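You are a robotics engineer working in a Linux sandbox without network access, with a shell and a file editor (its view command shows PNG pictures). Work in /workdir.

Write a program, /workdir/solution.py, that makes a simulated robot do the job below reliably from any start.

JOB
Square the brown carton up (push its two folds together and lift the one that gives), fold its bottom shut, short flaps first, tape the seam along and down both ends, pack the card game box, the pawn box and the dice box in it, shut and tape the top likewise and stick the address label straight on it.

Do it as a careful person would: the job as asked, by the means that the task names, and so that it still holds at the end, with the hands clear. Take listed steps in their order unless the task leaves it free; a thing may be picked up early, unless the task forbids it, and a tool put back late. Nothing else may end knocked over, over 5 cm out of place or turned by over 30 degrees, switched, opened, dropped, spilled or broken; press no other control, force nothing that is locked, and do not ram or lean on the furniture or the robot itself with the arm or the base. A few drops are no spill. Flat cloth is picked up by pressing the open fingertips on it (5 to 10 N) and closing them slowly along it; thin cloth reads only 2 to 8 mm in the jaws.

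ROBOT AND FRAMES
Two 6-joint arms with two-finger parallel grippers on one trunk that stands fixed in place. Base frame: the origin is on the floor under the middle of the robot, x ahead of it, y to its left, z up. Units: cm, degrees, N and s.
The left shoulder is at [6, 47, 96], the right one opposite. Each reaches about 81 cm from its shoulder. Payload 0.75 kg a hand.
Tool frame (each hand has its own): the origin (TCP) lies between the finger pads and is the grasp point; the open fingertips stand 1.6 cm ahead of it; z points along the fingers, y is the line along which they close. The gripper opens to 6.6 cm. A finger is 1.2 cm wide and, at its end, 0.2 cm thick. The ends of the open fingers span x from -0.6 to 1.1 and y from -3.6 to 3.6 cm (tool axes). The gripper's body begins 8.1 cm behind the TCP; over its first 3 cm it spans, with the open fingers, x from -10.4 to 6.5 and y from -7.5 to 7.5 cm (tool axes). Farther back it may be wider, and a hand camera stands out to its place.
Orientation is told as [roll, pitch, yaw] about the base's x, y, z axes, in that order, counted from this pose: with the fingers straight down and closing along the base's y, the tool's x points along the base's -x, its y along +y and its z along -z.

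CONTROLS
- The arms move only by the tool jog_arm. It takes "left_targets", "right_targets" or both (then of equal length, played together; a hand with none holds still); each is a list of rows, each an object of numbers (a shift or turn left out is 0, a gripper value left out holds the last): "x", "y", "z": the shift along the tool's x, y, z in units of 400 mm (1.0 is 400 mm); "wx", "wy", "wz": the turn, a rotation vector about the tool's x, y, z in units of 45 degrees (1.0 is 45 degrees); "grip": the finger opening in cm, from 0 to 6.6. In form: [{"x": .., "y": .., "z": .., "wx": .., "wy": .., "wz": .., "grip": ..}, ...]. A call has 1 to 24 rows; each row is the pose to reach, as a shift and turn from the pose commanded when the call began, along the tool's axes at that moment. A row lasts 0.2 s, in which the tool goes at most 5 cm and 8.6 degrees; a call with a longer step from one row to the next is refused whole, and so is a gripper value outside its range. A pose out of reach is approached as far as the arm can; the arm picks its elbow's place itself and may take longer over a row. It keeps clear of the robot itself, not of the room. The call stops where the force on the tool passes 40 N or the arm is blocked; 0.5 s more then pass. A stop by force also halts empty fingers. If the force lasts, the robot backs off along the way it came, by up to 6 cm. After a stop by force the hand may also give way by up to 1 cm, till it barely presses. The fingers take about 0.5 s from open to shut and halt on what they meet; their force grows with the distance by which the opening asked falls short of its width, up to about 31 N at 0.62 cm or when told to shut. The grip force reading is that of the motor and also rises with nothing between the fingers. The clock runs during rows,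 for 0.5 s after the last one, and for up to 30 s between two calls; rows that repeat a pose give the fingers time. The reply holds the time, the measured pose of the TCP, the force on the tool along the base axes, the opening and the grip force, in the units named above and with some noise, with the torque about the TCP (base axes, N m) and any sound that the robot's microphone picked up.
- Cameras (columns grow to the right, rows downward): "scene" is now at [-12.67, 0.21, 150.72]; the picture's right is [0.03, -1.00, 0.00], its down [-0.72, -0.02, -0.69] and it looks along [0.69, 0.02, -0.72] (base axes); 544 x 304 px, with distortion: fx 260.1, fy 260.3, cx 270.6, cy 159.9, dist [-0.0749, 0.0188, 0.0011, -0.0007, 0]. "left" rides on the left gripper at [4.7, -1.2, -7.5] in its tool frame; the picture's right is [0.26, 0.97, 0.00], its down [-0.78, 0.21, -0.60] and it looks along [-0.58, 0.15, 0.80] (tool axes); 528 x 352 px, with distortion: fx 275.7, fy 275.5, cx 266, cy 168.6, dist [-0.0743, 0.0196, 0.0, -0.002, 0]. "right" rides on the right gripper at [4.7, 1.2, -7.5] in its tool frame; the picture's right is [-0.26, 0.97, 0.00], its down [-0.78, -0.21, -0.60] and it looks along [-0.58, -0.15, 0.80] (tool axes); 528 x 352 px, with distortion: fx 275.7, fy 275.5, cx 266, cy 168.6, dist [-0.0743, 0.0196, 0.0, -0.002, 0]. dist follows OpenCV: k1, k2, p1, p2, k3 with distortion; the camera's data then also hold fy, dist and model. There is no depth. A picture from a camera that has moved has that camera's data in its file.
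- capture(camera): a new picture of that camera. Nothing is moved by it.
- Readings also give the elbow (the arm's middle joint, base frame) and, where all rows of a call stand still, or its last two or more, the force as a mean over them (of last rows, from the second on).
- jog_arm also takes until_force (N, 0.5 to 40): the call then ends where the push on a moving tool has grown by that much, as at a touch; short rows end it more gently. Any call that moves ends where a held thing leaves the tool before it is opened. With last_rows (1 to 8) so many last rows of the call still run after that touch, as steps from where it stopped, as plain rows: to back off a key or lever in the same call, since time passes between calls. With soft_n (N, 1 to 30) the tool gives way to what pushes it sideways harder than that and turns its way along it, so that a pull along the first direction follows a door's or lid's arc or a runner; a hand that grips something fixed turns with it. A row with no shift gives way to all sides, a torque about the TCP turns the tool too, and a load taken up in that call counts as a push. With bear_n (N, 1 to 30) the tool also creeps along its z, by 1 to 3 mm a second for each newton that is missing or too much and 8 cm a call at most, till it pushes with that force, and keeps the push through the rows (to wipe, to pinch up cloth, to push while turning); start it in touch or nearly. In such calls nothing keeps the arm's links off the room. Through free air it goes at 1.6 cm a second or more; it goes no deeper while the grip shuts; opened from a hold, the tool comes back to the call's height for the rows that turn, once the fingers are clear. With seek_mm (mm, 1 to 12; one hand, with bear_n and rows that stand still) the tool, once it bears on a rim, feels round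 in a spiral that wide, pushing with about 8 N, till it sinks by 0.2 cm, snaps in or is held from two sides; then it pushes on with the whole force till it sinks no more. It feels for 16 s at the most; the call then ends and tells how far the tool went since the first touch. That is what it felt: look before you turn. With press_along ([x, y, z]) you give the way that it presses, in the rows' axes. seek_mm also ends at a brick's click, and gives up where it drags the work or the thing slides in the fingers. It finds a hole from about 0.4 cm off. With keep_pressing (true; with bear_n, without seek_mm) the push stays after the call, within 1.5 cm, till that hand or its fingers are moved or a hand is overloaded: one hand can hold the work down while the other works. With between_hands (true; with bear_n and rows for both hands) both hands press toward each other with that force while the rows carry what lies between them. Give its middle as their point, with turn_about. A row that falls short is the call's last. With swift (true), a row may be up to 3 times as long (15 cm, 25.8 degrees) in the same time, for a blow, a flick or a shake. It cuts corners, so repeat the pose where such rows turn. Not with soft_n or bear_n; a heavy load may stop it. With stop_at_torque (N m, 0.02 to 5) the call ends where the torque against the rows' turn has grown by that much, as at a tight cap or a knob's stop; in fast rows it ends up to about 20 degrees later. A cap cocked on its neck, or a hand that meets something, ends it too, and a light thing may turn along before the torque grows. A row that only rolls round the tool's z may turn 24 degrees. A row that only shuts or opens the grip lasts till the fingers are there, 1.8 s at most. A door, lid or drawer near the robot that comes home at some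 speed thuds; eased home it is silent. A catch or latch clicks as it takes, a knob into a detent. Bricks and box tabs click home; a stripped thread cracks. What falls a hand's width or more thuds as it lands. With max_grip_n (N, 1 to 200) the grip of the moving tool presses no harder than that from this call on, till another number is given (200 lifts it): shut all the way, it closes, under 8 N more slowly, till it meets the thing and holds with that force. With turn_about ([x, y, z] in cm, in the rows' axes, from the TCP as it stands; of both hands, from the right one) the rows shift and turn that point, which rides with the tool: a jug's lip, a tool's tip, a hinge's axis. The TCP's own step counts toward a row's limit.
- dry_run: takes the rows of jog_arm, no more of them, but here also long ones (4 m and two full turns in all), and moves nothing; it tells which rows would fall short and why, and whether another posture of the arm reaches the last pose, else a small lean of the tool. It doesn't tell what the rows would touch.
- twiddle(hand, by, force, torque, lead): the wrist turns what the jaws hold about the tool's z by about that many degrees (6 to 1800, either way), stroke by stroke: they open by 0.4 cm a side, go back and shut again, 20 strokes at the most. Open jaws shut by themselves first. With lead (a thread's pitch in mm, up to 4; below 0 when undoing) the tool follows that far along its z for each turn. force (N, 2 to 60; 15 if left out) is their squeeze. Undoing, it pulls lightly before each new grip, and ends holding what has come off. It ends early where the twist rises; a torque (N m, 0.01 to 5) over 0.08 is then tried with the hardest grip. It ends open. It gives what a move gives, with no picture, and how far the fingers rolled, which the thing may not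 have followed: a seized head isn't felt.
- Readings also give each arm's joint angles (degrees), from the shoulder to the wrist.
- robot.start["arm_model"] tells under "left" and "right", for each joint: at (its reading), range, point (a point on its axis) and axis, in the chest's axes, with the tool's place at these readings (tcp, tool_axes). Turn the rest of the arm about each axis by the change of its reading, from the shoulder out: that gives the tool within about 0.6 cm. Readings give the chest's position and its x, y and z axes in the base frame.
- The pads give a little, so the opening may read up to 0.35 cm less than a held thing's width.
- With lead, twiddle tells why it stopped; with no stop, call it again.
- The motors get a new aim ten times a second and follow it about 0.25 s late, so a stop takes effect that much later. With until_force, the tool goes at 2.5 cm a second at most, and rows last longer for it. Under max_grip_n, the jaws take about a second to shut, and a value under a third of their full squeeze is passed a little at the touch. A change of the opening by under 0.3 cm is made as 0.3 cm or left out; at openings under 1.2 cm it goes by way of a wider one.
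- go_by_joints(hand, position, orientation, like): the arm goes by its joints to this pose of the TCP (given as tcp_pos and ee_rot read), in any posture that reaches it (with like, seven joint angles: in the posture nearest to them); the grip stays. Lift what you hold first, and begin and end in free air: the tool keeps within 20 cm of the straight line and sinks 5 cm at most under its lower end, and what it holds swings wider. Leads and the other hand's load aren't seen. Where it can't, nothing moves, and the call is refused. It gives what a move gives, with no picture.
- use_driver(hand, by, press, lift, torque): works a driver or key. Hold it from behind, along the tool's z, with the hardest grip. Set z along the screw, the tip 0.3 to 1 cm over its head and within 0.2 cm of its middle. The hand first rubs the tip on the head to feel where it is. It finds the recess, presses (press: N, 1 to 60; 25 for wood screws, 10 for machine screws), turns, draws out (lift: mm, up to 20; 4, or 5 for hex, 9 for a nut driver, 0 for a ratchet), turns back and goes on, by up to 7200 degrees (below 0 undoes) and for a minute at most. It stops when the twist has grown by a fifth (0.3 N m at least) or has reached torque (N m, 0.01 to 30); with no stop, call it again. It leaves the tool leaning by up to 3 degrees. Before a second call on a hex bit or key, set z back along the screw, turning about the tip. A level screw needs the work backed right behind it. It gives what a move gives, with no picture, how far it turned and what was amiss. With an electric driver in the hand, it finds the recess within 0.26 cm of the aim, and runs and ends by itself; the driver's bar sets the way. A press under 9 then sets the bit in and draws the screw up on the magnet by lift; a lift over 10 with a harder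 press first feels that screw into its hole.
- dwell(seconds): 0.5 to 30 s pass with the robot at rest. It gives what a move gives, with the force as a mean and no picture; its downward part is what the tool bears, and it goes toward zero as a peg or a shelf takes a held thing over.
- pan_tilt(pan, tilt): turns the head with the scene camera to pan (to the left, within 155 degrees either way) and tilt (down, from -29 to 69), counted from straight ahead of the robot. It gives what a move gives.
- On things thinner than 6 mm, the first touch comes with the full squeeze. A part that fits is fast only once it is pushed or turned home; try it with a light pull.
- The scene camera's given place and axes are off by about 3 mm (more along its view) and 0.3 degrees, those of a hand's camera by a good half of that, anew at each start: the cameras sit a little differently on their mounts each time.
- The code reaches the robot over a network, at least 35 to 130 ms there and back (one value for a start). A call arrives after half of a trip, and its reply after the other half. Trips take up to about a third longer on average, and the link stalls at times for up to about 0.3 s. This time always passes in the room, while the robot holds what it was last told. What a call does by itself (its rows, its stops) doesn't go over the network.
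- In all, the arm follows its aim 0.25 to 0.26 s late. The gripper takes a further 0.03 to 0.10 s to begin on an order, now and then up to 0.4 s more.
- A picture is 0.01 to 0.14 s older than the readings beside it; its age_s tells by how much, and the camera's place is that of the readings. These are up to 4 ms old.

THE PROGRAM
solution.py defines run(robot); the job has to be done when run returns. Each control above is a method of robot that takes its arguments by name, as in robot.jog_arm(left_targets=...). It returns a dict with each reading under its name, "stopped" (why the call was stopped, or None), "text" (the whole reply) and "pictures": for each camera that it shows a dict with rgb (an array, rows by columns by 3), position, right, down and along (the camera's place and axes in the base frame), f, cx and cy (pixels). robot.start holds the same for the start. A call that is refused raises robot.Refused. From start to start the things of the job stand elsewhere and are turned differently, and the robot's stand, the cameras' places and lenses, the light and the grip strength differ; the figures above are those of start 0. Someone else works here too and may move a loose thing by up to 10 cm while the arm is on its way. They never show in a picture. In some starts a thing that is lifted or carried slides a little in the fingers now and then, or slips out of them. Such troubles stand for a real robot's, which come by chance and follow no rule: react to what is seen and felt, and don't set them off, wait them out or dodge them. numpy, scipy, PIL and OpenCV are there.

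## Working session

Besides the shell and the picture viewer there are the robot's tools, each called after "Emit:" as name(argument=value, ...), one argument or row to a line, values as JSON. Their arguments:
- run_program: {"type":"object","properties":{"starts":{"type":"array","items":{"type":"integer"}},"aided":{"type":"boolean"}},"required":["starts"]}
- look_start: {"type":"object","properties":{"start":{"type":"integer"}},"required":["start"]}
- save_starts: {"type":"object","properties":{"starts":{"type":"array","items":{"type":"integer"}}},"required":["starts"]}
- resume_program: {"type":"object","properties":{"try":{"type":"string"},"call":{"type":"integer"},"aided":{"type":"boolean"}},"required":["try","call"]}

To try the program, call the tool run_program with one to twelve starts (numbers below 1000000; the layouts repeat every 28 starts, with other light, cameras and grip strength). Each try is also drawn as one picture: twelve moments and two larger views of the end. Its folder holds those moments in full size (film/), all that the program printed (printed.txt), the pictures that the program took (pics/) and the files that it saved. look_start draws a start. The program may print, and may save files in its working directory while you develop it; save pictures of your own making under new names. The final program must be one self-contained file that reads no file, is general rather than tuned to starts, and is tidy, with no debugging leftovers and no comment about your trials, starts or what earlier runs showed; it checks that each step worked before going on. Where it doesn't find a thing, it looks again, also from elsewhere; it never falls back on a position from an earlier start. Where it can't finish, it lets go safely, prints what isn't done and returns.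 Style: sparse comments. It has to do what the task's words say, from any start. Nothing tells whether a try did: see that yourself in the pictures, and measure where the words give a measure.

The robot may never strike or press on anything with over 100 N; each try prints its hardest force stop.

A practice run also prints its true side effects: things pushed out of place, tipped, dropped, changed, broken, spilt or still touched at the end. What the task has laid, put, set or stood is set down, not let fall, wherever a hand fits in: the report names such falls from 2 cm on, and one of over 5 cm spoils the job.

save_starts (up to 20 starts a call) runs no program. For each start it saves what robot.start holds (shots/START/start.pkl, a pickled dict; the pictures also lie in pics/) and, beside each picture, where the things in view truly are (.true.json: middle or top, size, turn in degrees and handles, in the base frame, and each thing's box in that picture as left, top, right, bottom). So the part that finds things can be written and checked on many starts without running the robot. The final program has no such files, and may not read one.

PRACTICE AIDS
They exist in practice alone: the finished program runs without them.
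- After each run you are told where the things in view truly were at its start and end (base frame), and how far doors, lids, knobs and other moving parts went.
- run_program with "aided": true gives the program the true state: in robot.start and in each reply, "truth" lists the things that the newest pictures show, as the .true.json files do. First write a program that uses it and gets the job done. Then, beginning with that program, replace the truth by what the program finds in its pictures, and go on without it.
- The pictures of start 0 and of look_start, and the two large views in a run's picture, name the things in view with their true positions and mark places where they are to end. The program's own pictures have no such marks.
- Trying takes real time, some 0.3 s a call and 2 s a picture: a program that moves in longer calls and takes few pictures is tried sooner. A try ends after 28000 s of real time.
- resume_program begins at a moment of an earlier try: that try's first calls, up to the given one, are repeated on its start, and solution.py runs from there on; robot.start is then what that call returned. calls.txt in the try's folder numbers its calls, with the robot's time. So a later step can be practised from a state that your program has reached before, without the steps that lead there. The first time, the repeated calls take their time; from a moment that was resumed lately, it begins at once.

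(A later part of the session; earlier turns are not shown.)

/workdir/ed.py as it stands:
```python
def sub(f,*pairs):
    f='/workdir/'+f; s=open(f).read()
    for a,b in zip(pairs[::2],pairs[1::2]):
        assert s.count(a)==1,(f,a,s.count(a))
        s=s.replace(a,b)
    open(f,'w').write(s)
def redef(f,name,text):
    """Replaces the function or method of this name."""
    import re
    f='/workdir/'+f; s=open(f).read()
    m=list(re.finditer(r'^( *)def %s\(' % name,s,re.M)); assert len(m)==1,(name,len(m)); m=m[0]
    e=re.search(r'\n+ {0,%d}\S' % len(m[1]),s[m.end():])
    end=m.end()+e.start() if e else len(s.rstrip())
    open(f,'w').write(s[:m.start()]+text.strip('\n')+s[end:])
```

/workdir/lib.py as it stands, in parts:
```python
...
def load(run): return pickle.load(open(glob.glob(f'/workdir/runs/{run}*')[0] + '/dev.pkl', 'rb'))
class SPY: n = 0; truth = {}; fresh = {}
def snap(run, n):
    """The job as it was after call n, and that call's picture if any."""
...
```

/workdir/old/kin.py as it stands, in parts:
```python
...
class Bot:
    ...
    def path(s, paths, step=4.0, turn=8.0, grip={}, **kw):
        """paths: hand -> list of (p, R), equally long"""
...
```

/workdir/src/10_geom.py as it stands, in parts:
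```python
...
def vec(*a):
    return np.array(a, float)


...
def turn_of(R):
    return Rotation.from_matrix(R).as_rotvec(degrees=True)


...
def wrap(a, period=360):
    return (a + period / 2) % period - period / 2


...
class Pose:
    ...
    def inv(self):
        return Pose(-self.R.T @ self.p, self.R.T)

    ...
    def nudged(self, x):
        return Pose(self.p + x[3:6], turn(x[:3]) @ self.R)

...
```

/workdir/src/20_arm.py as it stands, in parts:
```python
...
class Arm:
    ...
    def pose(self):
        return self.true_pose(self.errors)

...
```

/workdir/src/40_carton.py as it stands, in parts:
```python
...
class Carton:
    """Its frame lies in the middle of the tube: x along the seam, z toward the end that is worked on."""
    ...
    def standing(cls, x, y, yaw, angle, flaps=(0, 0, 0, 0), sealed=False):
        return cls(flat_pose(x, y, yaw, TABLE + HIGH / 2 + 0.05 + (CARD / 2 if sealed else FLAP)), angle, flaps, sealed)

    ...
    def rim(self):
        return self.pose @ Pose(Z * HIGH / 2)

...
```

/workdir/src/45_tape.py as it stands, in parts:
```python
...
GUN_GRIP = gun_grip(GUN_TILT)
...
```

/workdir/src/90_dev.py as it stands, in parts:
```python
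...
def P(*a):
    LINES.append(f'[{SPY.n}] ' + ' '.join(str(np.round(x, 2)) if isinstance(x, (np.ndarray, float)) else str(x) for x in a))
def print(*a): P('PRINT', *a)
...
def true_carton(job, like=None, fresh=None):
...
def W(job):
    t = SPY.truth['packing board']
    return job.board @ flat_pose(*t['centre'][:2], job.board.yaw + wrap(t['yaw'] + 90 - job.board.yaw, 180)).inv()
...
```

```bash
cd /workdir && cat > tmp/g.py <<'E'
import sys; sys.path.insert(0,'/workdir')
from lib import *
for run in ('065_start6','065_start1'):
  for e in load(run)['log']:
    t=[t for k,t in e['truth'].items() if 'tape gun' in k]
    if t and 128<e['n']<200:
        j,_=snap(run,e['n']); t=t[0]; print(run,e['n'],{k:v for k,v in t.items() if k not in('name','box')})
        K=j.right.pose@GUN_GRIP.inv()
        print('   centre',K.inv()@(W(j)@t['centre']), 'model axes', K.R[:,0],K.R[:,2])
E
python3 tmp/g.py; grep -h '\] ~\|SOUND\|rip' runs/055*/log.txt | sed 's/  */ /g' | cut -c1-120 | head -70
```

```text
065_start6 129 {'centre': [56.9, -41.2, 88.8], 'size': [30.7, 12.5, 5.8], 'yaw': 18.0, 'tilt': 49, 'foot_top_z': [75.4, 102.2], 'handles': [[51.5, -44.7, 95.8]]}
   centre [-14.47   5.11  -0.03] model axes [ 0.67  0.22 -0.71] [0.67 0.22 0.71]
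065_start6 130 {'centre': [54.9, -41.1, 94.8], 'size': [30.7, 12.5, 5.8], 'yaw': 17.0, 'tilt': 48, 'foot_top_z': [81.4, 108.2], 'handles': [[49.5, -44.7, 101.8]]}
   centre [-14.5    5.13   0.01] model axes [ 0.68  0.22 -0.7 ] [0.67 0.22 0.71]
065_start6 131 {'centre': [45.9, -57.5, 94.6], 'size': [30.7, 12.5, 5.8], 'yaw': 145.0, 'tilt': 49, 'foot_top_z': [81.1, 108.1], 'handles': [[52.0, -59.6, 101.7]]}
   centre [-14.21   5.23   0.15] model axes [-0.59  0.4  -0.71] [-0.59  0.39  0.71]
065_start6 132 {'centre': [49.0, -62.3, 94.6], 'size': [30.7, 12.5, 5.8], 'yaw': -130.0, 'tilt': 49, 'foot_top_z': [81.0, 108.2], 'handles': [[51.6, -56.6, 101.7]]}
   centre [-14.28   4.87   0.07] model axes [-0.45 -0.54 -0.71] [-0.45 -0.55  0.71]
065_start6 133 {'centre': [49.0, -62.3, 94.6], 'size': [30.7, 12.5, 5.8], 'yaw': -130.0, 'tilt': 49, 'foot_top_z': [81.0, 108.2], 'handles': [[51.6, -56.6, 101.7]]}
   centre [-14.28   4.87   0.07] model axes [-0.45 -0.54 -0.71] [-0.45 -0.55  0.71]
065_start6 134 {'centre': [49.0, -62.3, 94.6], 'size': [30.7, 12.5, 5.8], 'yaw': -130.0, 'tilt': 49, 'foot_top_z': [81.0, 108.2], 'handles': [[51.6, -56.6, 101.7]]}
   centre [-14.28   4.87   0.07] model axes [-0.45 -0.54 -0.71] [-0.45 -0.55  0.71]
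065_start6 135 {'centre': [56.5, -38.9, 105.1], 'size': [30.7, 12.5, 5.8], 'yaw': 75.0, 'tilt': 94, 'foot_top_z': [89.6, 120.7], 'handles': [[54.8, -38.8, 114.5]]}
   centre [-14.41   4.89   0.  ] model axes [-0.01 -0.   -1.  ] [-0.39 -0.92  0.01]
065_start6 136 {'centre': [61.9, -26.2, 103.1], 'size': [30.7, 12.5, 5.8], 'yaw': 126.0, 'tilt': 93, 'foot_top_z': [87.2, 119.1], 'handles': [[60.9, -26.4, 112.6]]}
   centre [-14.34   4.89   0.03] model axes [-0.09  0.03 -1.  ] [-0.4  -0.92  0.01]
065_start6 137 {'centre': [60.4, -25.6, 102.9], 'size': [30.7, 12.5, 5.8], 'yaw': 129.0, 'tilt': 93, 'foot_top_z': [86.9, 118.9], 'handles': [[59.4, -25.7, 112.3]]}
   centre [-14.47   4.92  -0.02] model axes [-0.09  0.02 -1.  ] [-0.39 -0.92  0.02]
065_start6 138 {'centre': [60.6, -25.3, 103.6], 'size': [30.7, 12.5, 5.8], 'yaw': 115.0, 'tilt': 94, 'foot_top_z': [87.6, 119.6], 'handles': [[59.5, -25.6, 113.1]]}
   centre [-14.41   4.93  -0.02] model axes [-0.07  0.04 -1.  ] [-0.39 -0.92 -0.01]
065_start6 139 {'centre': [60.0, -24.9, 103.4], 'size': [30.7, 12.5, 5.8], 'yaw': 112.0, 'tilt': 94, 'foot_top_z': [87.5, 119.3], 'handles': [[58.7, -25.2, 112.8]]}
   centre [-14.45   5.01  -0.05] model axes [-0.08  0.04 -1.  ] [-0.38 -0.92 -0.01]
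065_start6 140 {'centre': [59.8, -24.9, 103.4], 'size': [30.7, 12.5, 5.8], 'yaw': 106.0, 'tilt': 94, 'foot_top_z': [87.5, 119.3], 'handles': [[58.5, -25.1, 112.8]]}
   centre [-14.44   5.06   0.02] model axes [-0.08  0.04 -1.  ] [-0.38 -0.93 -0.01]
065_start6 141 {'centre': [59.8, -24.7, 105.5], 'size': [30.7, 12.5, 5.8], 'yaw': 100.0, 'tilt': 95, 'foot_top_z': [89.7, 121.4], 'handles': [[58.3, -25.0, 114.9]]}
   centre [-14.41   5.18  -0.09] model axes [-0.1   0.05 -0.99] [-0.37 -0.93 -0.01]
065_start6 142 {'centre': [59.6, -24.8, 105.6], 'size': [30.7, 12.5, 5.8], 'yaw': 95.0, 'tilt': 95, 'foot_top_z': [89.7, 121.4], 'handles': [[58.1, -25.1, 114.9]]}
   centre [-14.45   5.25  -0.07] model axes [-0.12  0.05 -0.99] [-0.37 -0.93 -0.01]
065_start6 143 {'centre': [59.5, -24.8, 105.6], 'size': [30.7, 12.5, 5.8], 'yaw': 91.0, 'tilt': 95, 'foot_top_z': [89.8, 121.4], 'handles': [[57.9, -25.1, 115.0]]}
   centre [-14.43   5.41  -0.07] model axes [-0.14  0.06 -0.99] [-0.36 -0.93 -0.01]
065_start6 144 {'centre': [59.6, -25.1, 105.6], 'size': [30.7, 12.5, 5.8], 'yaw': 102.0, 'tilt': 95, 'foot_top_z': [89.7, 121.5], 'handles': [[58.2, -25.5, 115.0]]}
   centre [-14.48   5.47  -0.03] model axes [-0.16  0.08 -0.98] [-0.36 -0.93 -0.01]
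065_start6 145 {'centre': [59.7, -25.1, 105.6], 'size': [30.7, 12.5, 5.8], 'yaw': 106.0, 'tilt': 95, 'foot_top_z': [89.6, 121.5], 'handles': [[58.3, -25.5, 115.0]]}
   centre [-14.51   5.51  -0.08] model axes [-0.17  0.08 -0.98] [-0.36 -0.93 -0.01]
065_start6 146 {'centre': [60.8, -25.5, 105.2], 'size': [30.7, 12.5, 5.8], 'yaw': 110.0, 'tilt': 94, 'foot_top_z': [89.3, 121.1], 'handles': [[59.5, -25.8, 114.6]]}
   centre [-14.17   5.03  -0.06] model axes [-0.09  0.03 -1.  ] [-0.39 -0.92  0.01]
065_start6 147 {'centre': [61.3, -24.8, 103.4], 'size': [30.7, 12.5, 5.8], 'yaw': 104.0, 'tilt': 95, 'foot_top_z': [87.5, 119.3], 'handles': [[59.9, -25.1, 112.8]]}
   centre [-14.17   5.05  -0.08] model axes [-0.08  0.03 -1.  ] [-0.39 -0.92  0.  ]
065_start6 148 {'centre': [61.0, -24.7, 103.0], 'size': [30.7, 12.5, 5.8], 'yaw': 106.0, 'tilt': 94, 'foot_top_z': [87.1, 118.9], 'handles': [[59.7, -24.9, 112.4]]}
   centre [-14.19   5.05  -0.  ] model axes [-0.08  0.03 -1.  ] [-0.39 -0.92  0.  ]
065_start6 149 {'centre': [61.0, -24.7, 103.4], 'size': [30.7, 12.5, 5.8], 'yaw': 102.0, 'tilt': 95, 'foot_top_z': [87.6, 119.3], 'handles': [[59.6, -25.0, 112.8]]}
   centre [-14.16   5.05  -0.04] model axes [-0.07  0.03 -1.  ] [-0.39 -0.92 -0.  ]
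065_start6 150 {'centre': [60.7, -25.0, 102.9], 'size': [30.7, 12.5, 5.8], 'yaw': 110.0, 'tilt': 94, 'foot_top_z': [87.0, 118.8], 'handles': [[59.4, -25.2, 112.3]]}
   centre [-14.17   5.05   0.01] model axes [-0.09  0.03 -1.  ] [-0.38 -0.92  0.01]
065_start6 151 {'centre': [60.2, -24.3, 103.2], 'size': [30.7, 12.5, 5.8], 'yaw': 108.0, 'tilt': 95, 'foot_top_z': [87.3, 119.2], 'handles': [[58.9, -24.6, 112.7]]}
   centre [-14.16   5.08  -0.03] model axes [-0.09  0.04 -1.  ] [-0.38 -0.92 -0.  ]
065_start6 152 {'centre': [60.1, -24.1, 103.4], 'size': [30.7, 12.5, 5.8], 'yaw': 102.0, 'tilt': 95, 'foot_top_z': [87.5, 119.3], 'handles': [[58.7, -24.5, 112.8]]}
   centre [-14.16   5.14  -0.11] model axes [-0.09  0.04 -0.99] [-0.37 -0.93 -0.  ]
065_start6 153 {'centre': [60.0, -24.1, 105.2], 'size': [30.7, 12.5, 5.8], 'yaw': 100.0, 'tilt': 96, 'foot_top_z': [89.3, 121.1], 'handles': [[58.6, -24.5, 114.6]]}
   centre [-14.12   5.14  -0.05] model axes [-0.11  0.05 -0.99] [-0.36 -0.93 -0.01]
065_start6 154 {'centre': [60.0, -24.1, 105.3], 'size': [30.7, 12.5, 5.8], 'yaw': 98.0, 'tilt': 96, 'foot_top_z': [89.4, 121.2], 'handles': [[58.5, -24.5, 114.7]]}
   centre [-14.24   5.31  -0.05] model axes [-0.12  0.05 -0.99] [-0.36 -0.93 -0.  ]
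065_start6 155 {'centre': [59.9, -23.9, 105.3], 'size': [30.7, 12.5, 5.8], 'yaw': 97.0, 'tilt': 95, 'foot_top_z': [89.5, 121.2], 'handles': [[58.4, -24.2, 114.7]]}
   centre [-14.15   5.45   0.  ] model axes [-0.15  0.06 -0.99] [-0.36 -0.93 -0.  ]
065_start6 156 {'centre': [60.0, -24.3, 105.4], 'size': [30.7, 12.5, 5.8], 'yaw': 105.0, 'tilt': 95, 'foot_top_z': [89.5, 121.4], 'handles': [[58.7, -24.8, 114.8]]}
   centre [-14.17   5.49  -0.01] model axes [-0.17  0.08 -0.98] [-0.36 -0.93 -0.01]
065_start6 157 {'centre': [60.0, -24.3, 105.4], 'size': [30.7, 12.5, 5.8], 'yaw': 106.0, 'tilt': 96, 'foot_top_z': [89.5, 121.4], 'handles': [[58.7, -24.8, 114.8]]}
   centre [-14.17   5.45  -0.06] model axes [-0.18  0.08 -0.98] [-0.36 -0.93 -0.02]
065_start6 158 {'centre': [61.1, -24.9, 105.0], 'size': [30.7, 12.5, 5.8], 'yaw': 108.0, 'tilt': 95, 'foot_top_z': [89.1, 120.9], 'handles': [[59.8, -25.2, 114.4]]}
   centre [-13.93   5.02  -0.01] model axes [-0.08  0.03 -1.  ] [-0.39 -0.92  0.01]
065_start6 159 {'centre': [60.6, -26.5, 102.9], 'size': [30.7, 12.5, 5.8], 'yaw': 105.0, 'tilt': 95, 'foot_top_z': [86.9, 118.8], 'handles': [[59.2, -26.8, 112.3]]}
   centre [-14.02   5.06   0.01] model axes [-0.08  0.03 -1.  ] [-0.39 -0.92  0.  ]
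065_start6 160 {'centre': [60.3, -26.3, 102.8], 'size': [30.7, 12.5, 5.8], 'yaw': 104.0, 'tilt': 95, 'foot_top_z': [86.8, 118.7], 'handles': [[59.0, -26.7, 112.2]]}
   centre [-13.98   5.01  -0.08] model axes [-0.08  0.04 -1.  ] [-0.39 -0.92 -0.  ]
065_start6 161 {'centre': [60.3, -26.5, 103.1], 'size': [30.7, 12.5, 5.8], 'yaw': 106.0, 'tilt': 95, 'foot_top_z': [87.2, 119.0], 'handles': [[58.9, -26.8, 112.5]]}
   centre [-13.94   5.03  -0.  ] model axes [-0.08  0.03 -1.  ] [-0.39 -0.92  0.01]
065_start6 162 {'centre': [60.3, -26.0, 102.9], 'size': [30.7, 12.5, 5.8], 'yaw': 106.0, 'tilt': 95, 'foot_top_z': [86.9, 118.9], 'handles': [[59.0, -26.4, 112.3]]}
   centre [-13.93   5.07  -0.04] model axes [-0.09  0.04 -1.  ] [-0.39 -0.92 -0.  ]
065_start6 163 {'centre': [59.6, -25.6, 103.1], 'size': [30.7, 12.5, 5.8], 'yaw': 105.0, 'tilt': 96, 'foot_top_z': [87.1, 119.1], 'handles': [[58.3, -26.0, 112.5]]}
   centre [-13.95   5.06  -0.03] model axes [-0.08  0.04 -1.  ] [-0.38 -0.93 -0.01]
065_start6 164 {'centre': [59.5, -25.5, 103.3], 'size': [30.7, 12.5, 5.8], 'yaw': 103.0, 'tilt': 96, 'foot_top_z': [87.3, 119.2], 'handles': [[58.2, -25.9, 112.7]]}
   centre [-13.98   5.1    0.01] model axes [-0.09  0.05 -0.99] [-0.36 -0.93 -0.01]
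065_start6 165 {'centre': [59.4, -25.6, 105.1], 'size': [30.7, 12.5, 5.8], 'yaw': 101.0, 'tilt': 96, 'foot_top_z': [89.2, 121.0], 'handles': [[58.0, -26.0, 114.5]]}
   centre [-13.94   5.19  -0.  ] model axes [-0.11  0.05 -0.99] [-0.36 -0.93 -0.01]
065_start6 166 {'centre': [59.3, -25.9, 106.0], 'size': [30.7, 12.5, 5.8], 'yaw': 100.0, 'tilt': 96, 'foot_top_z': [90.0, 121.9], 'handles': [[57.9, -26.3, 115.4]]}
   centre [-13.99   5.29   0.  ] model axes [-0.12  0.06 -0.99] [-0.36 -0.93 -0.01]
065_start6 167 {'centre': [60.8, -26.4, 105.8], 'size': [30.7, 12.5, 5.8], 'yaw': 105.0, 'tilt': 95, 'foot_top_z': [89.9, 121.8], 'handles': [[59.4, -26.7, 115.3]]}
   centre [-13.76   5.01  -0.02] model axes [-0.08  0.03 -1.  ] [-0.39 -0.92  0.  ]
065_start6 168 {'centre': [59.6, -26.0, 110.8], 'size': [30.7, 12.5, 5.8], 'yaw': 57.0, 'tilt': 95, 'foot_top_z': [95.2, 126.5], 'handles': [[57.5, -26.1, 120.1]]}
   centre [-13.81   4.96   0.  ] model axes [-0.  0. -1.] [-0.39 -0.92 -0.  ]
065_start6 169 {'centre': [52.5, -22.8, 111.3], 'size': [30.7, 12.5, 5.8], 'yaw': 1.0, 'tilt': 95, 'foot_top_z': [94.9, 127.8], 'handles': [[48.9, -22.1, 120.1]]}
   centre [-13.81   5.04  -0.07] model axes [ 0.17 -0.07 -0.98] [-0.39 -0.92 -0.  ]
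065_start6 170 {'centre': [52.5, -22.8, 110.7], 'size': [30.7, 12.5, 5.8], 'yaw': 1.0, 'tilt': 95, 'foot_top_z': [94.2, 127.1], 'handles': [[49.0, -22.1, 119.4]]}
   centre [-13.91   5.01  -0.07] model axes [ 0.17 -0.07 -0.98] [-0.39 -0.92  0.  ]
065_start6 171 {'centre': [52.4, -22.8, 110.6], 'size': [30.7, 12.5, 5.8], 'yaw': 1.0, 'tilt': 95, 'foot_top_z': [94.2, 127.1], 'handles': [[48.8, -22.2, 119.4]]}
   centre [-13.81   5.04  -0.16] model axes [ 0.17 -0.07 -0.98] [-0.39 -0.92  0.  ]
065_start6 172 {'centre': [52.2, -22.8, 110.4], 'size': [30.7, 12.5, 5.8], 'yaw': 2.0, 'tilt': 95, 'foot_top_z': [93.9, 126.9], 'handles': [[48.5, -22.3, 119.1]]}
   centre [-13.88   5.    -0.16] model axes [ 0.18 -0.07 -0.98] [-0.38 -0.92 -0.01]
065_start6 173 {'centre': [52.0, -23.0, 110.4], 'size': [30.7, 12.5, 5.8], 'yaw': 0.0, 'tilt': 95, 'foot_top_z': [93.9, 126.9], 'handles': [[48.4, -22.4, 119.2]]}
   centre [-13.88   4.98  -0.09] model axes [ 0.17 -0.07 -0.98] [-0.39 -0.92  0.  ]
065_start6 174 {'centre': [49.1, -21.8, 110.5], 'size': [30.7, 12.5, 5.8], 'yaw': -4.0, 'tilt': 95, 'foot_top_z': [93.9, 127.0], 'handles': [[45.2, -21.0, 119.1]]}
   centre [-13.9    4.96  -0.15] model axes [ 0.21 -0.09 -0.97] [-0.39 -0.92  0.  ]
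065_start6 175 {'centre': [46.2, -20.1, 110.5], 'size': [30.7, 12.5, 5.8], 'yaw': -13.0, 'tilt': 92, 'foot_top_z': [93.9, 127.0], 'handles': [[42.3, -18.8, 119.0]]}
   centre [-13.97   4.95  -0.42] model axes [ 0.23 -0.1  -0.97] [-0.39 -0.92  0.  ]
065_start6 176 {'centre': [46.2, -20.0, 110.5], 'size': [30.7, 12.5, 5.8], 'yaw': -13.0, 'tilt': 92, 'foot_top_z': [93.9, 127.0], 'handles': [[42.3, -18.8, 119.0]]}
   centre [-13.97   4.94  -0.52] model axes [ 0.23 -0.1  -0.97] [-0.39 -0.92  0.  ]
065_start6 177 {'centre': [46.2, -20.0, 110.5], 'size': [30.7, 12.5, 5.8], 'yaw': -13.0, 'tilt': 92, 'foot_top_z': [93.9, 127.0], 'handles': [[42.3, -18.8, 119.0]]}
   centre [-13.99   4.95  -0.51] model axes [ 0.23 -0.1  -0.97] [-0.39 -0.92  0.  ]
065_start6 178 {'centre': [43.1, -18.5, 110.5], 'size': [30.7, 12.5, 5.8], 'yaw': -14.0, 'tilt': 93, 'foot_top_z': [93.9, 127.1], 'handles': [[38.9, -17.2, 118.9]]}
   centre [-13.95   4.9   -0.49] model axes [ 0.26 -0.11 -0.96] [-0.39 -0.92  0.  ]
065_start6 179 {'centre': [40.1, -17.3, 110.5], 'size': [30.7, 12.5, 5.8], 'yaw': -15.0, 'tilt': 93, 'foot_top_z': [93.8, 127.2], 'handles': [[35.7, -15.9, 118.8]]}
   centre [-13.95   4.85  -0.52] model axes [ 0.29 -0.12 -0.95] [-0.39 -0.92 -0.  ]
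065_start6 180 {'centre': [36.9, -16.1, 110.5], 'size': [30.7, 12.5, 5.8], 'yaw': -15.0, 'tilt': 93, 'foot_top_z': [93.8, 127.2], 'handles': [[32.2, -14.6, 118.6]]}
   centre [-13.93   4.86  -0.5 ] model axes [ 0.32 -0.13 -0.94] [-0.39 -0.92 -0.  ]
065_start6 181 {'centre': [33.8, -14.6, 110.5], 'size': [30.7, 12.5, 5.8], 'yaw': -16.0, 'tilt': 93, 'foot_top_z': [93.8, 127.2], 'handles': [[28.8, -13.0, 118.4]]}
   centre [-13.96   4.8   -0.5 ] model axes [ 0.36 -0.15 -0.92] [-0.39 -0.92 -0.01]
065_start6 182 {'centre': [32.6, -14.1, 110.5], 'size': [30.7, 12.5, 5.8], 'yaw': -17.0, 'tilt': 92, 'foot_top_z': [93.8, 127.1], 'handles': [[27.5, -12.4, 118.3]]}
   centre [-13.95   4.83  -0.59] model axes [ 0.36 -0.15 -0.92] [-0.39 -0.92  0.  ]
065_start6 183 {'centre': [32.1, -14.1, 111.5], 'size': [30.7, 12.5, 5.8], 'yaw': -16.0, 'tilt': 93, 'foot_top_z': [94.8, 128.2], 'handles': [[27.1, -12.4, 119.4]]}
   centre [-13.96   4.82  -0.5 ] model axes [ 0.36 -0.15 -0.92] [-0.38 -0.92 -0.  ]
065_start6 184 {'centre': [19.7, -8.8, 107.5], 'size': [30.7, 12.5, 5.8], 'yaw': -20.0, 'tilt': 91, 'foot_top_z': [95.0, 120.0], 'handles': [[11.2, -5.5, 110.2]]}
   centre [-13.94   4.86  -0.46] model axes [ 0.82 -0.35 -0.46] [-0.39 -0.92 -0.  ]
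065_start6 185 {'centre': [19.7, -9.0, 103.0], 'size': [30.7, 12.5, 5.8], 'yaw': -21.0, 'tilt': 91, 'foot_top_z': [90.9, 115.2], 'handles': [[11.1, -5.7, 105.4]]}
   centre [-13.91   4.88  -0.46] model axes [ 0.83 -0.35 -0.43] [-0.39 -0.92 -0.  ]
065_start6 186 {'centre': [20.2, -9.2, 102.9], 'size': [30.7, 12.5, 5.8], 'yaw': -21.0, 'tilt': 91, 'foot_top_z': [90.8, 115.0], 'handles': [[11.6, -5.9, 105.2]]}
   centre [-13.93   4.89  -0.46] model axes [ 0.83 -0.35 -0.43] [-0.39 -0.92 -0.  ]
065_start6 187 {'centre': [20.1, -9.0, 103.3], 'size': [30.7, 12.5, 5.8], 'yaw': -20.0, 'tilt': 91, 'foot_top_z': [91.4, 115.2], 'handles': [[11.5, -5.7, 105.5]]}
   centre [-13.96   4.85  -0.45] model axes [ 0.84 -0.35 -0.41] [-0.39 -0.92 -0.  ]
065_start6 188 {'centre': [21.1, -9.4, 103.4], 'size': [30.7, 12.5, 5.8], 'yaw': -21.0, 'tilt': 90, 'foot_top_z': [91.6, 115.2], 'handles': [[12.4, -6.1, 105.5]]}
   centre [-13.94   4.9   -0.48] model axes [ 0.84 -0.36 -0.4 ] [-0.39 -0.92  0.01]
065_start6 189 {'centre': [21.3, -9.6, 103.2], 'size': [30.7, 12.5, 5.8], 'yaw': -21.0, 'tilt': 91, 'foot_top_z': [91.1, 115.3], 'handles': [[12.7, -6.2, 105.5]]}
< truncated lines 122-165 >
... 'yaw': 121.0, 'tilt': 92, 'foot_top_z': [87.5, 119.2], 'handles': [[57.5, -27.2, 112.8]]}
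   centre [-14.32   5.1    0.1 ] model axes [-0.07  0.04 -1.  ] [-0.52 -0.85  0.  ]
065_start1 141 {'centre': [58.5, -27.1, 103.6], 'size': [30.7, 12.5, 5.8], 'yaw': 113.0, 'tilt': 93, 'foot_top_z': [87.7, 119.4], 'handles': [[57.3, -26.9, 113.0]]}
   centre [-14.31   5.17   0.06] model axes [-0.08  0.05 -1.  ] [-0.51 -0.86 -0.  ]
065_start1 142 {'centre': [58.5, -26.9, 105.6], 'size': [30.7, 12.5, 5.8], 'yaw': 101.0, 'tilt': 94, 'foot_top_z': [89.7, 121.4], 'handles': [[57.2, -26.8, 115.0]]}
   centre [-14.35   5.3    0.03] model axes [-0.09  0.06 -0.99] [-0.5  -0.86 -0.01]
065_start1 143 {'centre': [58.4, -26.9, 105.7], 'size': [30.7, 12.5, 5.8], 'yaw': 95.0, 'tilt': 94, 'foot_top_z': [89.9, 121.4], 'handles': [[56.9, -26.8, 115.1]]}
   centre [-14.38   5.49  -0.01] model axes [-0.12  0.08 -0.99] [-0.5  -0.87 -0.01]
065_start1 144 {'centre': [58.4, -26.9, 105.7], 'size': [30.7, 12.5, 5.8], 'yaw': 98.0, 'tilt': 94, 'foot_top_z': [89.8, 121.5], 'handles': [[57.0, -26.9, 115.1]]}
   centre [-14.41   5.59   0.01] model axes [-0.14  0.09 -0.99] [-0.49 -0.87 -0.01]
065_start1 145 {'centre': [58.5, -27.2, 105.6], 'size': [30.7, 12.5, 5.8], 'yaw': 106.0, 'tilt': 94, 'foot_top_z': [89.7, 121.6], 'handles': [[57.2, -27.3, 115.0]]}
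   centre [-14.36   5.62  -0.04] model axes [-0.16  0.11 -0.98] [-0.49 -0.87 -0.02]
065_start1 146 {'centre': [58.5, -27.2, 105.6], 'size': [30.7, 12.5, 5.8], 'yaw': 108.0, 'tilt': 94, 'foot_top_z': [89.7, 121.6], 'handles': [[57.3, -27.3, 115.1]]}
   centre [-14.35   5.65  -0.03] model axes [-0.16  0.11 -0.98] [-0.5  -0.87 -0.02]
065_start1 147 {'centre': [59.4, -27.7, 105.1], 'size': [30.7, 12.5, 5.8], 'yaw': 110.0, 'tilt': 93, 'foot_top_z': [89.2, 121.0], 'handles': [[58.3, -27.6, 114.5]]}
   centre [-14.06   5.1    0.05] model axes [-0.08  0.04 -1.  ] [-0.52 -0.85  0.  ]
065_start1 148 {'centre': [60.0, -27.2, 103.1], 'size': [30.7, 12.5, 5.8], 'yaw': 106.0, 'tilt': 94, 'foot_top_z': [87.2, 119.1], 'handles': [[58.8, -27.2, 112.6]]}
   centre [-13.97   5.1    0.07] model axes [-0.07  0.05 -1.  ] [-0.53 -0.85 -0.  ]
065_start1 149 {'centre': [59.7, -27.0, 103.1], 'size': [30.7, 12.5, 5.8], 'yaw': 105.0, 'tilt': 94, 'foot_top_z': [87.1, 119.0], 'handles': [[58.5, -27.0, 112.5]]}
   centre [-14.04   5.12   0.05] model axes [-0.07  0.05 -1.  ] [-0.53 -0.85 -0.01]
065_start1 150 {'centre': [59.0, -26.4, 103.3], 'size': [30.7, 12.5, 5.8], 'yaw': 104.0, 'tilt': 94, 'foot_top_z': [87.3, 119.2], 'handles': [[57.8, -26.4, 112.7]]}
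   centre [-14.07   5.14   0.04] model axes [-0.07  0.05 -1.  ] [-0.52 -0.86 -0.01]
065_start1 151 {'centre': [58.9, -26.2, 103.4], 'size': [30.7, 12.5, 5.8], 'yaw': 97.0, 'tilt': 94, 'foot_top_z': [87.5, 119.2], 'handles': [[57.5, -26.3, 112.8]]}
   centre [-14.09   5.29  -0.04] model axes [-0.09  0.06 -0.99] [-0.51 -0.86 -0.01]
065_start1 152 {'centre': [58.8, -26.3, 105.3], 'size': [30.7, 12.5, 5.8], 'yaw': 93.0, 'tilt': 95, 'foot_top_z': [89.4, 121.2], 'handles': [[57.4, -26.4, 114.7]]}
   centre [-14.08   5.44  -0.  ] model axes [-0.11  0.07 -0.99] [-0.5  -0.87 -0.01]
065_start1 153 {'centre': [58.7, -26.3, 105.3], 'size': [30.7, 12.5, 5.8], 'yaw': 91.0, 'tilt': 95, 'foot_top_z': [89.4, 121.2], 'handles': [[57.2, -26.4, 114.7]]}
   centre [-14.07   5.53  -0.01] model axes [-0.14  0.09 -0.99] [-0.5  -0.87 -0.01]
065_start1 154 {'centre': [58.8, -26.4, 105.4], 'size': [30.7, 12.5, 5.8], 'yaw': 95.0, 'tilt': 95, 'foot_top_z': [89.4, 121.3], 'handles': [[57.4, -26.6, 114.8]]}
   centre [-14.13   5.6   -0.  ] model axes [-0.15  0.1  -0.98] [-0.49 -0.87 -0.02]
065_start1 155 {'centre': [58.9, -26.4, 105.3], 'size': [30.7, 12.5, 5.8], 'yaw': 98.0, 'tilt': 95, 'foot_top_z': [89.4, 121.3], 'handles': [[57.5, -26.6, 114.7]]}
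   centre [-14.06   5.68  -0.02] model axes [-0.15  0.11 -0.98] [-0.5  -0.87 -0.02]
065_start1 156 {'centre': [58.9, -26.4, 105.5], 'size': [30.7, 12.5, 5.8], 'yaw': 98.0, 'tilt': 95, 'foot_top_z': [89.5, 121.4], 'handles': [[57.5, -26.6, 114.9]]}
   centre [-14.18   5.8    0.  ] model axes [-0.16  0.12 -0.98] [-0.5  -0.87 -0.02]
065_start1 157 {'centre': [59.9, -27.0, 104.8], 'size': [30.7, 12.5, 5.8], 'yaw': 106.0, 'tilt': 94, 'foot_top_z': [88.9, 120.8], 'handles': [[58.7, -27.1, 114.3]]}
   centre [-13.69   5.13   0.04] model axes [-0.08  0.04 -1.  ] [-0.52 -0.85  0.  ]
065_start1 158 {'centre': [59.2, -28.5, 102.8], 'size': [30.7, 12.5, 5.8], 'yaw': 103.0, 'tilt': 95, 'foot_top_z': [86.8, 118.8], 'handles': [[57.9, -28.7, 112.2]]}
   centre [-13.75   5.12   0.02] model axes [-0.07  0.05 -1.  ] [-0.53 -0.85 -0.  ]
065_start1 159 {'centre': [58.8, -28.3, 102.8], 'size': [30.7, 12.5, 5.8], 'yaw': 103.0, 'tilt': 95, 'foot_top_z': [86.8, 118.7], 'handles': [[57.6, -28.4, 112.2]]}
   centre [-13.75   5.14   0.02] model axes [-0.08  0.05 -1.  ] [-0.53 -0.85 -0.  ]
065_start1 160 {'centre': [58.2, -27.8, 102.9], 'size': [30.7, 12.5, 5.8], 'yaw': 102.0, 'tilt': 95, 'foot_top_z': [86.9, 118.9], 'handles': [[56.9, -28.0, 112.3]]}
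   centre [-13.73   5.12   0.03] model axes [-0.07  0.05 -1.  ] [-0.52 -0.86 -0.01]
065_start1 161 {'centre': [58.0, -27.7, 103.1], 'size': [30.7, 12.5, 5.8], 'yaw': 96.0, 'tilt': 95, 'foot_top_z': [87.2, 119.0], 'handles': [[56.5, -27.8, 112.5]]}
   centre [-13.75   5.29  -0.01] model axes [-0.08  0.05 -0.99] [-0.5  -0.86 -0.  ]
065_start1 162 {'centre': [58.1, -27.6, 105.0], 'size': [30.7, 12.5, 5.8], 'yaw': 96.0, 'tilt': 95, 'foot_top_z': [89.1, 120.9], 'handles': [[56.7, -27.8, 114.4]]}
   centre [-13.76   5.36  -0.03] model axes [-0.1   0.07 -0.99] [-0.5  -0.86 -0.01]
065_start1 163 {'centre': [57.9, -27.9, 106.0], 'size': [30.7, 12.5, 5.8], 'yaw': 97.0, 'tilt': 95, 'foot_top_z': [90.1, 121.9], 'handles': [[56.5, -28.0, 115.4]]}
   centre [-13.81   5.4    0.05] model axes [-0.11  0.08 -0.99] [-0.5  -0.87 -0.01]
065_start1 164 {'centre': [59.3, -29.0, 105.9], 'size': [30.7, 12.5, 5.8], 'yaw': 103.0, 'tilt': 94, 'foot_top_z': [90.0, 121.8], 'handles': [[58.1, -29.0, 115.3]]}
   centre [-13.64   5.13   0.07] model axes [-0.07  0.04 -1.  ] [-0.53 -0.85  0.  ]
065_start1 165 {'centre': [58.1, -28.2, 110.6], 'size': [30.7, 12.5, 5.8], 'yaw': 48.0, 'tilt': 94, 'foot_top_z': [95.0, 126.2], 'handles': [[56.2, -27.8, 119.9]]}
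   centre [-13.64   5.11   0.06] model axes [-0. -0. -1.] [-0.53 -0.85  0.  ]
065_start1 166 {'centre': [51.4, -24.1, 111.1], 'size': [30.7, 12.5, 5.8], 'yaw': -10.0, 'tilt': 94, 'foot_top_z': [94.7, 127.6], 'handles': [[48.1, -22.8, 119.9]]}
   centre [-13.55   5.14   0.1 ] model axes [ 0.15 -0.09 -0.98] [-0.53 -0.85 -0.  ]
065_start1 167 {'centre': [51.5, -24.1, 110.4], 'size': [30.7, 12.5, 5.8], 'yaw': -10.0, 'tilt': 94, 'foot_top_z': [94.0, 126.9], 'handles': [[48.1, -22.9, 119.3]]}
   centre [-13.54   5.16   0.06] model axes [ 0.15 -0.09 -0.98] [-0.53 -0.85 -0.01]
065_start1 168 {'centre': [51.4, -24.1, 110.4], 'size': [30.7, 12.5, 5.8], 'yaw': -11.0, 'tilt': 94, 'foot_top_z': [93.9, 126.8], 'handles': [[48.0, -22.8, 119.2]]}
   centre [-13.59   5.17   0.08] model axes [ 0.16 -0.1  -0.98] [-0.52 -0.85  0.  ]
065_start1 169 {'centre': [51.3, -24.1, 110.4], 'size': [30.7, 12.5, 5.8], 'yaw': -10.0, 'tilt': 95, 'foot_top_z': [93.9, 126.9], 'handles': [[47.8, -22.9, 119.2]]}
   centre [-13.58   5.13   0.08] model axes [ 0.17 -0.09 -0.98] [-0.52 -0.85 -0.01]
065_start1 170 {'centre': [50.9, -24.3, 110.6], 'size': [30.7, 12.5, 5.8], 'yaw': -13.0, 'tilt': 94, 'foot_top_z': [94.2, 127.0], 'handles': [[47.6, -23.0, 119.4]]}
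   centre [-13.59   5.13   0.11] model axes [ 0.16 -0.1  -0.98] [-0.52 -0.85  0.01]
065_start1 171 {'centre': [48.6, -22.4, 110.4], 'size': [30.7, 12.5, 5.8], 'yaw': -17.0, 'tilt': 93, 'foot_top_z': [93.9, 127.0], 'handles': [[45.0, -20.8, 119.1]]}
   centre [-13.53   5.13   0.13] model axes [ 0.19 -0.12 -0.97] [-0.52 -0.85  0.01]
065_start1 172 {'centre': [45.9, -20.6, 110.5], 'size': [30.7, 12.5, 5.8], 'yaw': -18.0, 'tilt': 93, 'foot_top_z': [93.9, 127.1], 'handles': [[42.0, -18.9, 119.0]]}
   centre [-13.57   5.18   0.1 ] model axes [ 0.22 -0.14 -0.97] [-0.52 -0.85  0.01]
065_start1 173 {'centre': [45.9, -20.6, 110.5], 'size': [30.7, 12.5, 5.8], 'yaw': -18.0, 'tilt': 94, 'foot_top_z': [93.9, 127.1], 'handles': [[42.0, -18.9, 119.0]]}
   centre [-13.55   5.23   0.09] model axes [ 0.22 -0.14 -0.97] [-0.52 -0.85  0.01]
065_start1 174 {'centre': [45.8, -20.5, 110.5], 'size': [30.7, 12.5, 5.8], 'yaw': -18.0, 'tilt': 94, 'foot_top_z': [93.9, 127.1], 'handles': [[42.0, -18.9, 119.0]]}
   centre [-13.59   5.11   0.05] model axes [ 0.22 -0.14 -0.97] [-0.52 -0.85  0.01]
065_start1 175 {'centre': [43.0, -18.8, 110.5], 'size': [30.7, 12.5, 5.8], 'yaw': -19.0, 'tilt': 94, 'foot_top_z': [93.8, 127.2], 'handles': [[38.8, -17.0, 118.9]]}
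   centre [-13.54   5.17   0.1 ] model axes [ 0.24 -0.16 -0.96] [-0.52 -0.85  0.  ]
065_start1 176 {'centre': [40.1, -17.2, 110.5], 'size': [30.7, 12.5, 5.8], 'yaw': -20.0, 'tilt': 94, 'foot_top_z': [93.8, 127.2], 'handles': [[35.8, -15.3, 118.8]]}
   centre [-13.55   5.13   0.13] model axes [ 0.27 -0.17 -0.95] [-0.53 -0.85  0.  ]
065_start1 177 {'centre': [37.2, -15.5, 110.5], 'size': [30.7, 12.5, 5.8], 'yaw': -22.0, 'tilt': 93, 'foot_top_z': [93.8, 127.2], 'handles': [[32.7, -13.4, 118.6]]}
   centre [-13.52   5.18   0.13] model axes [ 0.29 -0.19 -0.94] [-0.53 -0.85  0.01]
065_start1 178 {'centre': [34.5, -13.5, 110.5], 'size': [30.7, 12.5, 5.8], 'yaw': -22.0, 'tilt': 93, 'foot_top_z': [93.8, 127.2], 'handles': [[29.7, -11.4, 118.4]]}
   centre [-13.54   5.15   0.04] model axes [ 0.33 -0.2  -0.92] [-0.52 -0.85  0.01]
065_start1 179 {'centre': [33.5, -12.9, 110.4], 'size': [30.7, 12.5, 5.8], 'yaw': -23.0, 'tilt': 93, 'foot_top_z': [93.8, 127.1], 'handles': [[28.4, -10.6, 118.1]]}
   centre [-13.51   5.16   0.06] model axes [ 0.35 -0.23 -0.91] [-0.51 -0.86  0.02]
065_start1 180 {'centre': [32.9, -12.8, 111.6], 'size': [30.7, 12.5, 5.8], 'yaw': -21.0, 'tilt': 94, 'foot_top_z': [94.9, 128.3], 'handles': [[28.0, -10.6, 119.5]]}
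   centre [-13.52   5.19   0.13] model axes [ 0.33 -0.2  -0.92] [-0.53 -0.85 -0.01]
065_start1 181 {'centre': [21.4, -5.8, 107.9], 'size': [30.7, 12.5, 5.8], 'yaw': -27.0, 'tilt': 92, 'foot_top_z': [95.2, 120.5], 'handles': [[13.3, -1.6, 110.6]]}
   centre [-13.42   5.26   0.06] model axes [ 0.76 -0.47 -0.46] [-0.53 -0.85 -0.01]
065_start1 182 {'centre': [21.4, -5.8, 103.3], 'size': [30.7, 12.5, 5.8], 'yaw': -27.0, 'tilt': 92, 'foot_top_z': [91.1, 115.6], 'handles': [[13.2, -1.5, 105.7]]}
   centre [-13.38   5.19   0.08] model axes [ 0.77 -0.48 -0.43] [-0.53 -0.85 -0.01]
065_start1 183 {'centre': [21.6, -6.0, 103.3], 'size': [30.7, 12.5, 5.8], 'yaw': -28.0, 'tilt': 92, 'foot_top_z': [91.1, 115.5], 'handles': [[13.5, -1.7, 105.6]]}
   centre [-13.47   5.22   0.1 ] model axes [ 0.77 -0.48 -0.42] [-0.53 -0.85 -0.01]
065_start1 184 {'centre': [21.7, -5.9, 103.3], 'size': [30.7, 12.5, 5.8], 'yaw': -27.0, 'tilt': 91, 'foot_top_z': [91.3, 115.4], 'handles': [[13.5, -1.7, 105.6]]}
   centre [-13.42   5.16   0.05] model axes [ 0.77 -0.48 -0.42] [-0.52 -0.85  0.  ]
065_start1 185 {'centre': [22.5, -6.4, 103.5], 'size': [30.7, 12.5, 5.8], 'yaw': -28.0, 'tilt': 92, 'foot_top_z': [91.4, 115.6], 'handles': [[14.4, -2.0, 105.8]]}
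   centre [-13.43   5.11   0.15] model axes [ 0.78 -0.48 -0.4 ] [-0.53 -0.85 -0.  ]
065_start1 186 {'centre': [22.6, -6.5, 103.4], 'size': [30.7, 12.5, 5.8], 'yaw': -28.0, 'tilt': 92, 'foot_top_z': [91.2, 115.5], 'handles': [[14.4, -2.1, 105.7]]}
   centre [-13.4   5.1   0.1] model axes [ 0.78 -0.48 -0.4 ] [-0.53 -0.85 -0.  ]
065_start1 187 {'centre': [22.6, -6.7, 101.2], 'size': [30.7, 12.5, 5.8], 'yaw': -28.0, 'tilt': 92, 'foot_top_z': [88.9, 113.5], 'handles': [[14.6, -2.2, 103.6]]}
   centre [-13.44   5.04   0.24] model axes [ 0.78 -0.48 -0.4 ] [-0.53 -0.85 -0.01]
065_start1 188 {'centre': [22.7, -6.7, 101.0], 'size': [30.7, 12.5, 5.8], 'yaw': -28.0, 'tilt': 92, 'foot_top_z': [88.6, 113.3], 'handles': [[14.7, -2.3, 103.5]]}
   centre [-13.44   5.01   0.22] model axes [ 0.78 -0.48 -0.4 ] [-0.53 -0.85  0.  ]
065_start1 189 {'centre': [22.9, -6.7, 100.3], 'size': [30.7, 12.5, 5.8], 'yaw': -28.0, 'tilt': 92, 'foot_top_z': [87.8, 112.8], 'handles': [[14.9, -2.3, 102.9]]}
   centre [-13.4    4.89   0.22] model axes [ 0.78 -0.48 -0.4 ] [-0.53 -0.85 -0.  ]
065_start1 190 {'centre': [21.8, -6.2, 99.9], 'size': [30.7, 12.5, 5.8], 'yaw': -29.0, 'tilt': 91, 'foot_top_z': [87.3, 112.5], 'handles': [[13.9, -1.8, 102.6]]}
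   centre [-13.41   4.91   0.2 ] model axes [ 0.77 -0.48 -0.41] [-0.53 -0.85  0.  ]
065_start1 191 {'centre': [19.7, -5.0, 101.7], 'size': [30.7, 12.5, 5.8], 'yaw': -28.0, 'tilt': 91, 'foot_top_z': [88.7, 114.8], 'handles': [[11.8, -0.6, 104.8]]}
   centre [-13.36   4.87   0.22] model axes [ 0.76 -0.47 -0.45] [-0.53 -0.85  0.01]
065_start1 192 {'centre': [21.7, -6.1, 110.6], 'size': [30.7, 12.5, 5.8], 'yaw': -27.0, 'tilt': 92, 'foot_top_z': [94.9, 126.3], 'handles': [[15.1, -2.6, 116.4]]}
   centre [-13.45   4.85   0.2 ] model axes [ 0.6  -0.37 -0.71] [-0.53 -0.85  0.  ]
065_start1 193 {'centre': [21.5, -30.7, 114.4], 'size': [30.7, 12.5, 5.8], 'yaw': -16.0, 'tilt': 93, 'foot_top_z': [97.9, 130.9], 'handles': [[18.0, -29.2, 123.1]]}
   centre [-13.43   4.86   0.17] model axes [ 0.23 -0.14 -0.96] [-0.52 -0.85 -0.  ]
065_start1 194 {'centre': [21.4, -30.7, 114.4], 'size': [30.7, 12.5, 5.8], 'yaw': -16.0, 'tilt': 93, 'foot_top_z': [97.9, 130.9], 'handles': [[18.0, -29.2, 123.1]]}
   centre [-13.45   4.78   0.22] model axes [ 0.23 -0.14 -0.96] [-0.52 -0.85 -0.  ]
065_start1 195 {'centre': [37.0, -59.2, 94.2], 'size': [30.7, 12.5, 5.8], 'yaw': -149.0, 'tilt': 49, 'foot_top_z': [80.5, 108.0], 'handles': [[41.3, -54.6, 101.4]]}
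   centre [-13.47   4.8    0.15] model axes [-0.58 -0.4  -0.71] [-0.58 -0.41  0.71]
065_start1 196 {'centre': [35.5, -57.2, 94.2], 'size': [30.7, 12.5, 5.8], 'yaw': 180.0, 'tilt': 49, 'foot_top_z': [80.5, 108.0], 'handles': [[41.5, -55.5, 101.4]]}
   centre [-13.44   4.82   0.13] model axes [-0.7  -0.05 -0.71] [-0.71 -0.05  0.7 ]
065_start1 197 {'centre': [35.2, -54.5, 94.3], 'size': [30.7, 12.5, 5.8], 'yaw': 149.0, 'tilt': 49, 'foot_top_z': [80.5, 108.0], 'handles': [[41.2, -56.2, 101.4]]}
   centre [-13.47   4.78   0.22] model axes [-0.63  0.33 -0.71] [-0.63  0.32  0.71]
065_start1 198 {'centre': [36.3, -52.1, 94.3], 'size': [30.7, 12.5, 5.8], 'yaw': 117.0, 'tilt': 49, 'foot_top_z': [80.5, 108.0], 'handles': [[40.6, -56.7, 101.4]]}
   centre [-13.44   4.91   0.25] model axes [-0.36  0.61 -0.71] [-0.37  0.61  0.71]
065_start1 199 {'centre': [38.6, -50.7, 94.3], 'size': [30.7, 12.5, 5.8], 'yaw': 85.0, 'tilt': 49, 'foot_top_z': [80.5, 108.0], 'handles': [[39.8, -56.8, 101.4]]}
   centre [-13.49   4.88   0.2 ] model axes [ 0.01  0.71 -0.71] [0.01 0.71 0.71]
[188] 10.2 -0.2 2.0 e79 Fz6 rip
[190] 6.3 -0.6 1.9 e79 Fz8 w2.21 rip
[191] 4.5 -0.6 1.9 e79 Fz8 w2.21 rip
[201] SOUND heard: snap
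```

```bash
cd /workdir && python3 - <<'E'
from ed import *
redef('src/90_dev.py','GT','''
def held_gun(j):
    t = next((t for k, t in SPY.fresh.items() if 'tape gun' in k), None)
    if not t: return None
    K = W(j).inv() @ j.right.pose @ GUN_GRIP.inv()
    def f(x):
        G = K.nudged(x)
        return np.r_[(G @ vec(-14.15, 5.1, 0) - t['centre']) / 0.03, (G @ vec(-23.4, 3.35, 0) - t['handles'][0]) / 0.04, (np.degrees(np.arccos(G.R[2, 2])) - t['tilt']) / 0.3, wrap(G.yaw - t['yaw']) / (0.3 + 0.05 / np.hypot(*G.R[:2, 0])), x[:3] / 3]
    return W(j) @ K.nudged(least_squares(f, np.zeros(6)).x)
def GT(j):
    G = held_gun(j)
    if G: d = GUN_GRIP @ j.right.pose.inv() @ G; P('  G roller', np.round(d.p, 1), 'turn', np.round(turn_of(d.R)), j.right.opening)
''')
E
cat > tmp/g.py <<'E'
import sys; sys.path.insert(0,'/workdir')
from lib import *
for run,a,b in (('065_start6',128,195),('065_start1',128,192),('056',160,210),('060',420,480)):
  print(run); C=None; out=[]
  for e in load(run)['log']:
    if e['n']<=b and sum('brown carton' in k for k in e['truth'])>5: fresh=e['truth']
    if a<e['n']<=b and any('tape gun' in k for k in e['truth']) and ('press' in e['fn'] or 'glide' in e['fn']):
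        j,_=snap(run,e['n']); G=held_gun(j); d=GUN_GRIP@j.right.pose.inv()@G
        if 'glide' in e['fn']: print(' in grip',d.p.round(1),turn_of(d.R).round(1)); continue
        C=true_carton(j,Carton.standing(43,-17,-30,90),fresh)
        p=C.rim.inv()@G.p; out.append(f"{e['n']}({p[0]:.1f},{p[1]:.1f},{p[2]:.1f}){'R' if e.get('heard') else ''}")
  print(' '.join(out))
E
python3 tmp/g.py
```

```text
065_start6
 in grip [-0.2 -0.  -0.9] [ 0.9  4.1 -0.5]
 in grip [-0.2 -0.3 -0.7] [-2.1  3.9 -0.2]
139(12.5,0.9,-4.3) 140(12.5,1.2,-4.3)R 141(12.5,1.2,-2.3) 142(12.5,1.2,-2.3) 143(12.5,1.1,-2.3) 144(12.5,1.1,-2.3) 145(12.5,1.0,-2.3) 151(12.5,2.1,-4.4) 152(12.5,2.1,-4.3) 153(12.3,2.5,-2.5) 154(12.4,2.3,-2.4) 155(12.4,2.3,-2.5) 156(12.4,2.0,-2.3) 157(12.3,2.2,-2.3) 163(12.5,1.0,-4.5) 164(12.4,1.1,-4.3)R 165(12.4,0.8,-2.6)R 166(12.5,0.6,-1.7) 172(8.6,0.3,1.5) 173(8.4,0.1,1.6)R 174(5.9,0.1,1.6)R 175(2.9,-0.1,1.5)R 178(-0.5,0.1,1.5)R 179(-3.4,0.0,1.5)R 180(-6.2,-0.1,1.5)R 181(-9.1,0.0,1.5)R 182(-10.1,-0.2,1.5)R 188(-12.7,-0.5,-0.9) 189(-12.7,-0.6,-1.4)R 190(-12.7,-0.5,-3.8) 191(-12.7,-0.5,-4.1)R 192(-12.6,-0.4,-4.7)
065_start1
 in grip [-0.2 -0.2 -0.2] [-0.6  1.8 -0.4]
 in grip [-0.1 -0.1 -0.2] [ 0.   1.7 -0.3]
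140(12.6,0.2,-4.3) 141(12.4,0.6,-4.2)R 142(12.4,1.1,-2.2) 143(12.5,0.8,-2.2) 144(12.4,0.9,-2.1) 145(12.5,0.7,-2.2) 146(12.4,1.0,-2.1) 150(12.4,2.1,-4.4) 151(12.5,1.8,-4.4) 152(12.4,2.2,-2.4) 153(12.4,1.9,-2.5) 154(12.4,1.9,-2.3) 155(12.4,1.8,-2.4) 156(12.5,1.9,-2.2) 160(12.4,0.4,-4.8) 161(12.5,0.2,-4.7)R 162(12.4,0.5,-2.7)R 163(12.4,0.2,-1.7) 169(8.7,-0.1,1.6)R 170(8.3,-0.7,1.8) 171(5.9,-0.4,1.5)R 172(3.3,-0.3,1.5)R 175(-0.1,-0.1,1.5)R 176(-3.1,-0.3,1.5)R 177(-5.9,-0.6,1.5)R 178(-8.7,-0.3,1.5)R 179(-9.3,-0.2,1.4) 185(-12.7,-0.4,-1.1) 186(-12.6,-0.4,-1.1)R 187(-12.6,-0.7,-3.5) 188(-12.6,-0.6,-3.8)R 189(-12.6,-0.4,-4.6)
056
168(12.6,0.1,-4.7) 169(12.6,0.4,-4.7)R 170(12.5,0.8,-2.8)R 171(12.5,0.6,-1.8) 178(8.9,0.6,1.5)R 179(8.4,0.1,1.4) 180(6.3,0.2,1.4)R 181(3.2,0.5,1.5)R 185(0.2,0.4,1.5)R 186(-2.7,0.4,1.4)R 187(-5.4,0.4,1.5)R 188(-8.3,0.4,1.5)R 189(-9.6,0.4,1.4)R 196(-12.8,0.5,-1.3) 197(-12.8,0.5,-1.4)R 198(-12.8,0.5,-3.9) 199(-12.8,0.3,-4.2)R 200(-12.7,0.3,-5.1)
060
 in grip [-0.1 -0.2 -0.5] [0.  0.8 0.1]
 in grip [-0.   0.3 -0.3] [-0.7  0.7  0.1]
 in grip [ 0.1 -0.2 -2.3] [-0.2  6.1 -0.5]
 in grip [ 0.7  0.  -1.5] [-2.8  6.3 -0. ]
445(12.5,-0.1,-4.9) 446(12.6,0.3,-4.8)R 447(12.5,0.7,-3.0)R 448(12.5,0.7,-1.8) 454(8.6,0.6,1.5)R 455(8.3,0.3,1.5) 456(6.0,0.1,1.5)R 457(3.1,0.4,1.4)R 460(-0.2,0.4,1.5)R 461(-2.7,0.2,1.4)R 462(-5.4,0.1,1.5)R 463(-8.8,0.4,1.5)R 464(-9.3,0.2,1.4)R 470(-12.6,0.4,-1.1)R 471(-12.7,0.3,-1.4) 472(-12.7,0.3,-3.7)R 473(-12.8,0.4,-4.7)R
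```

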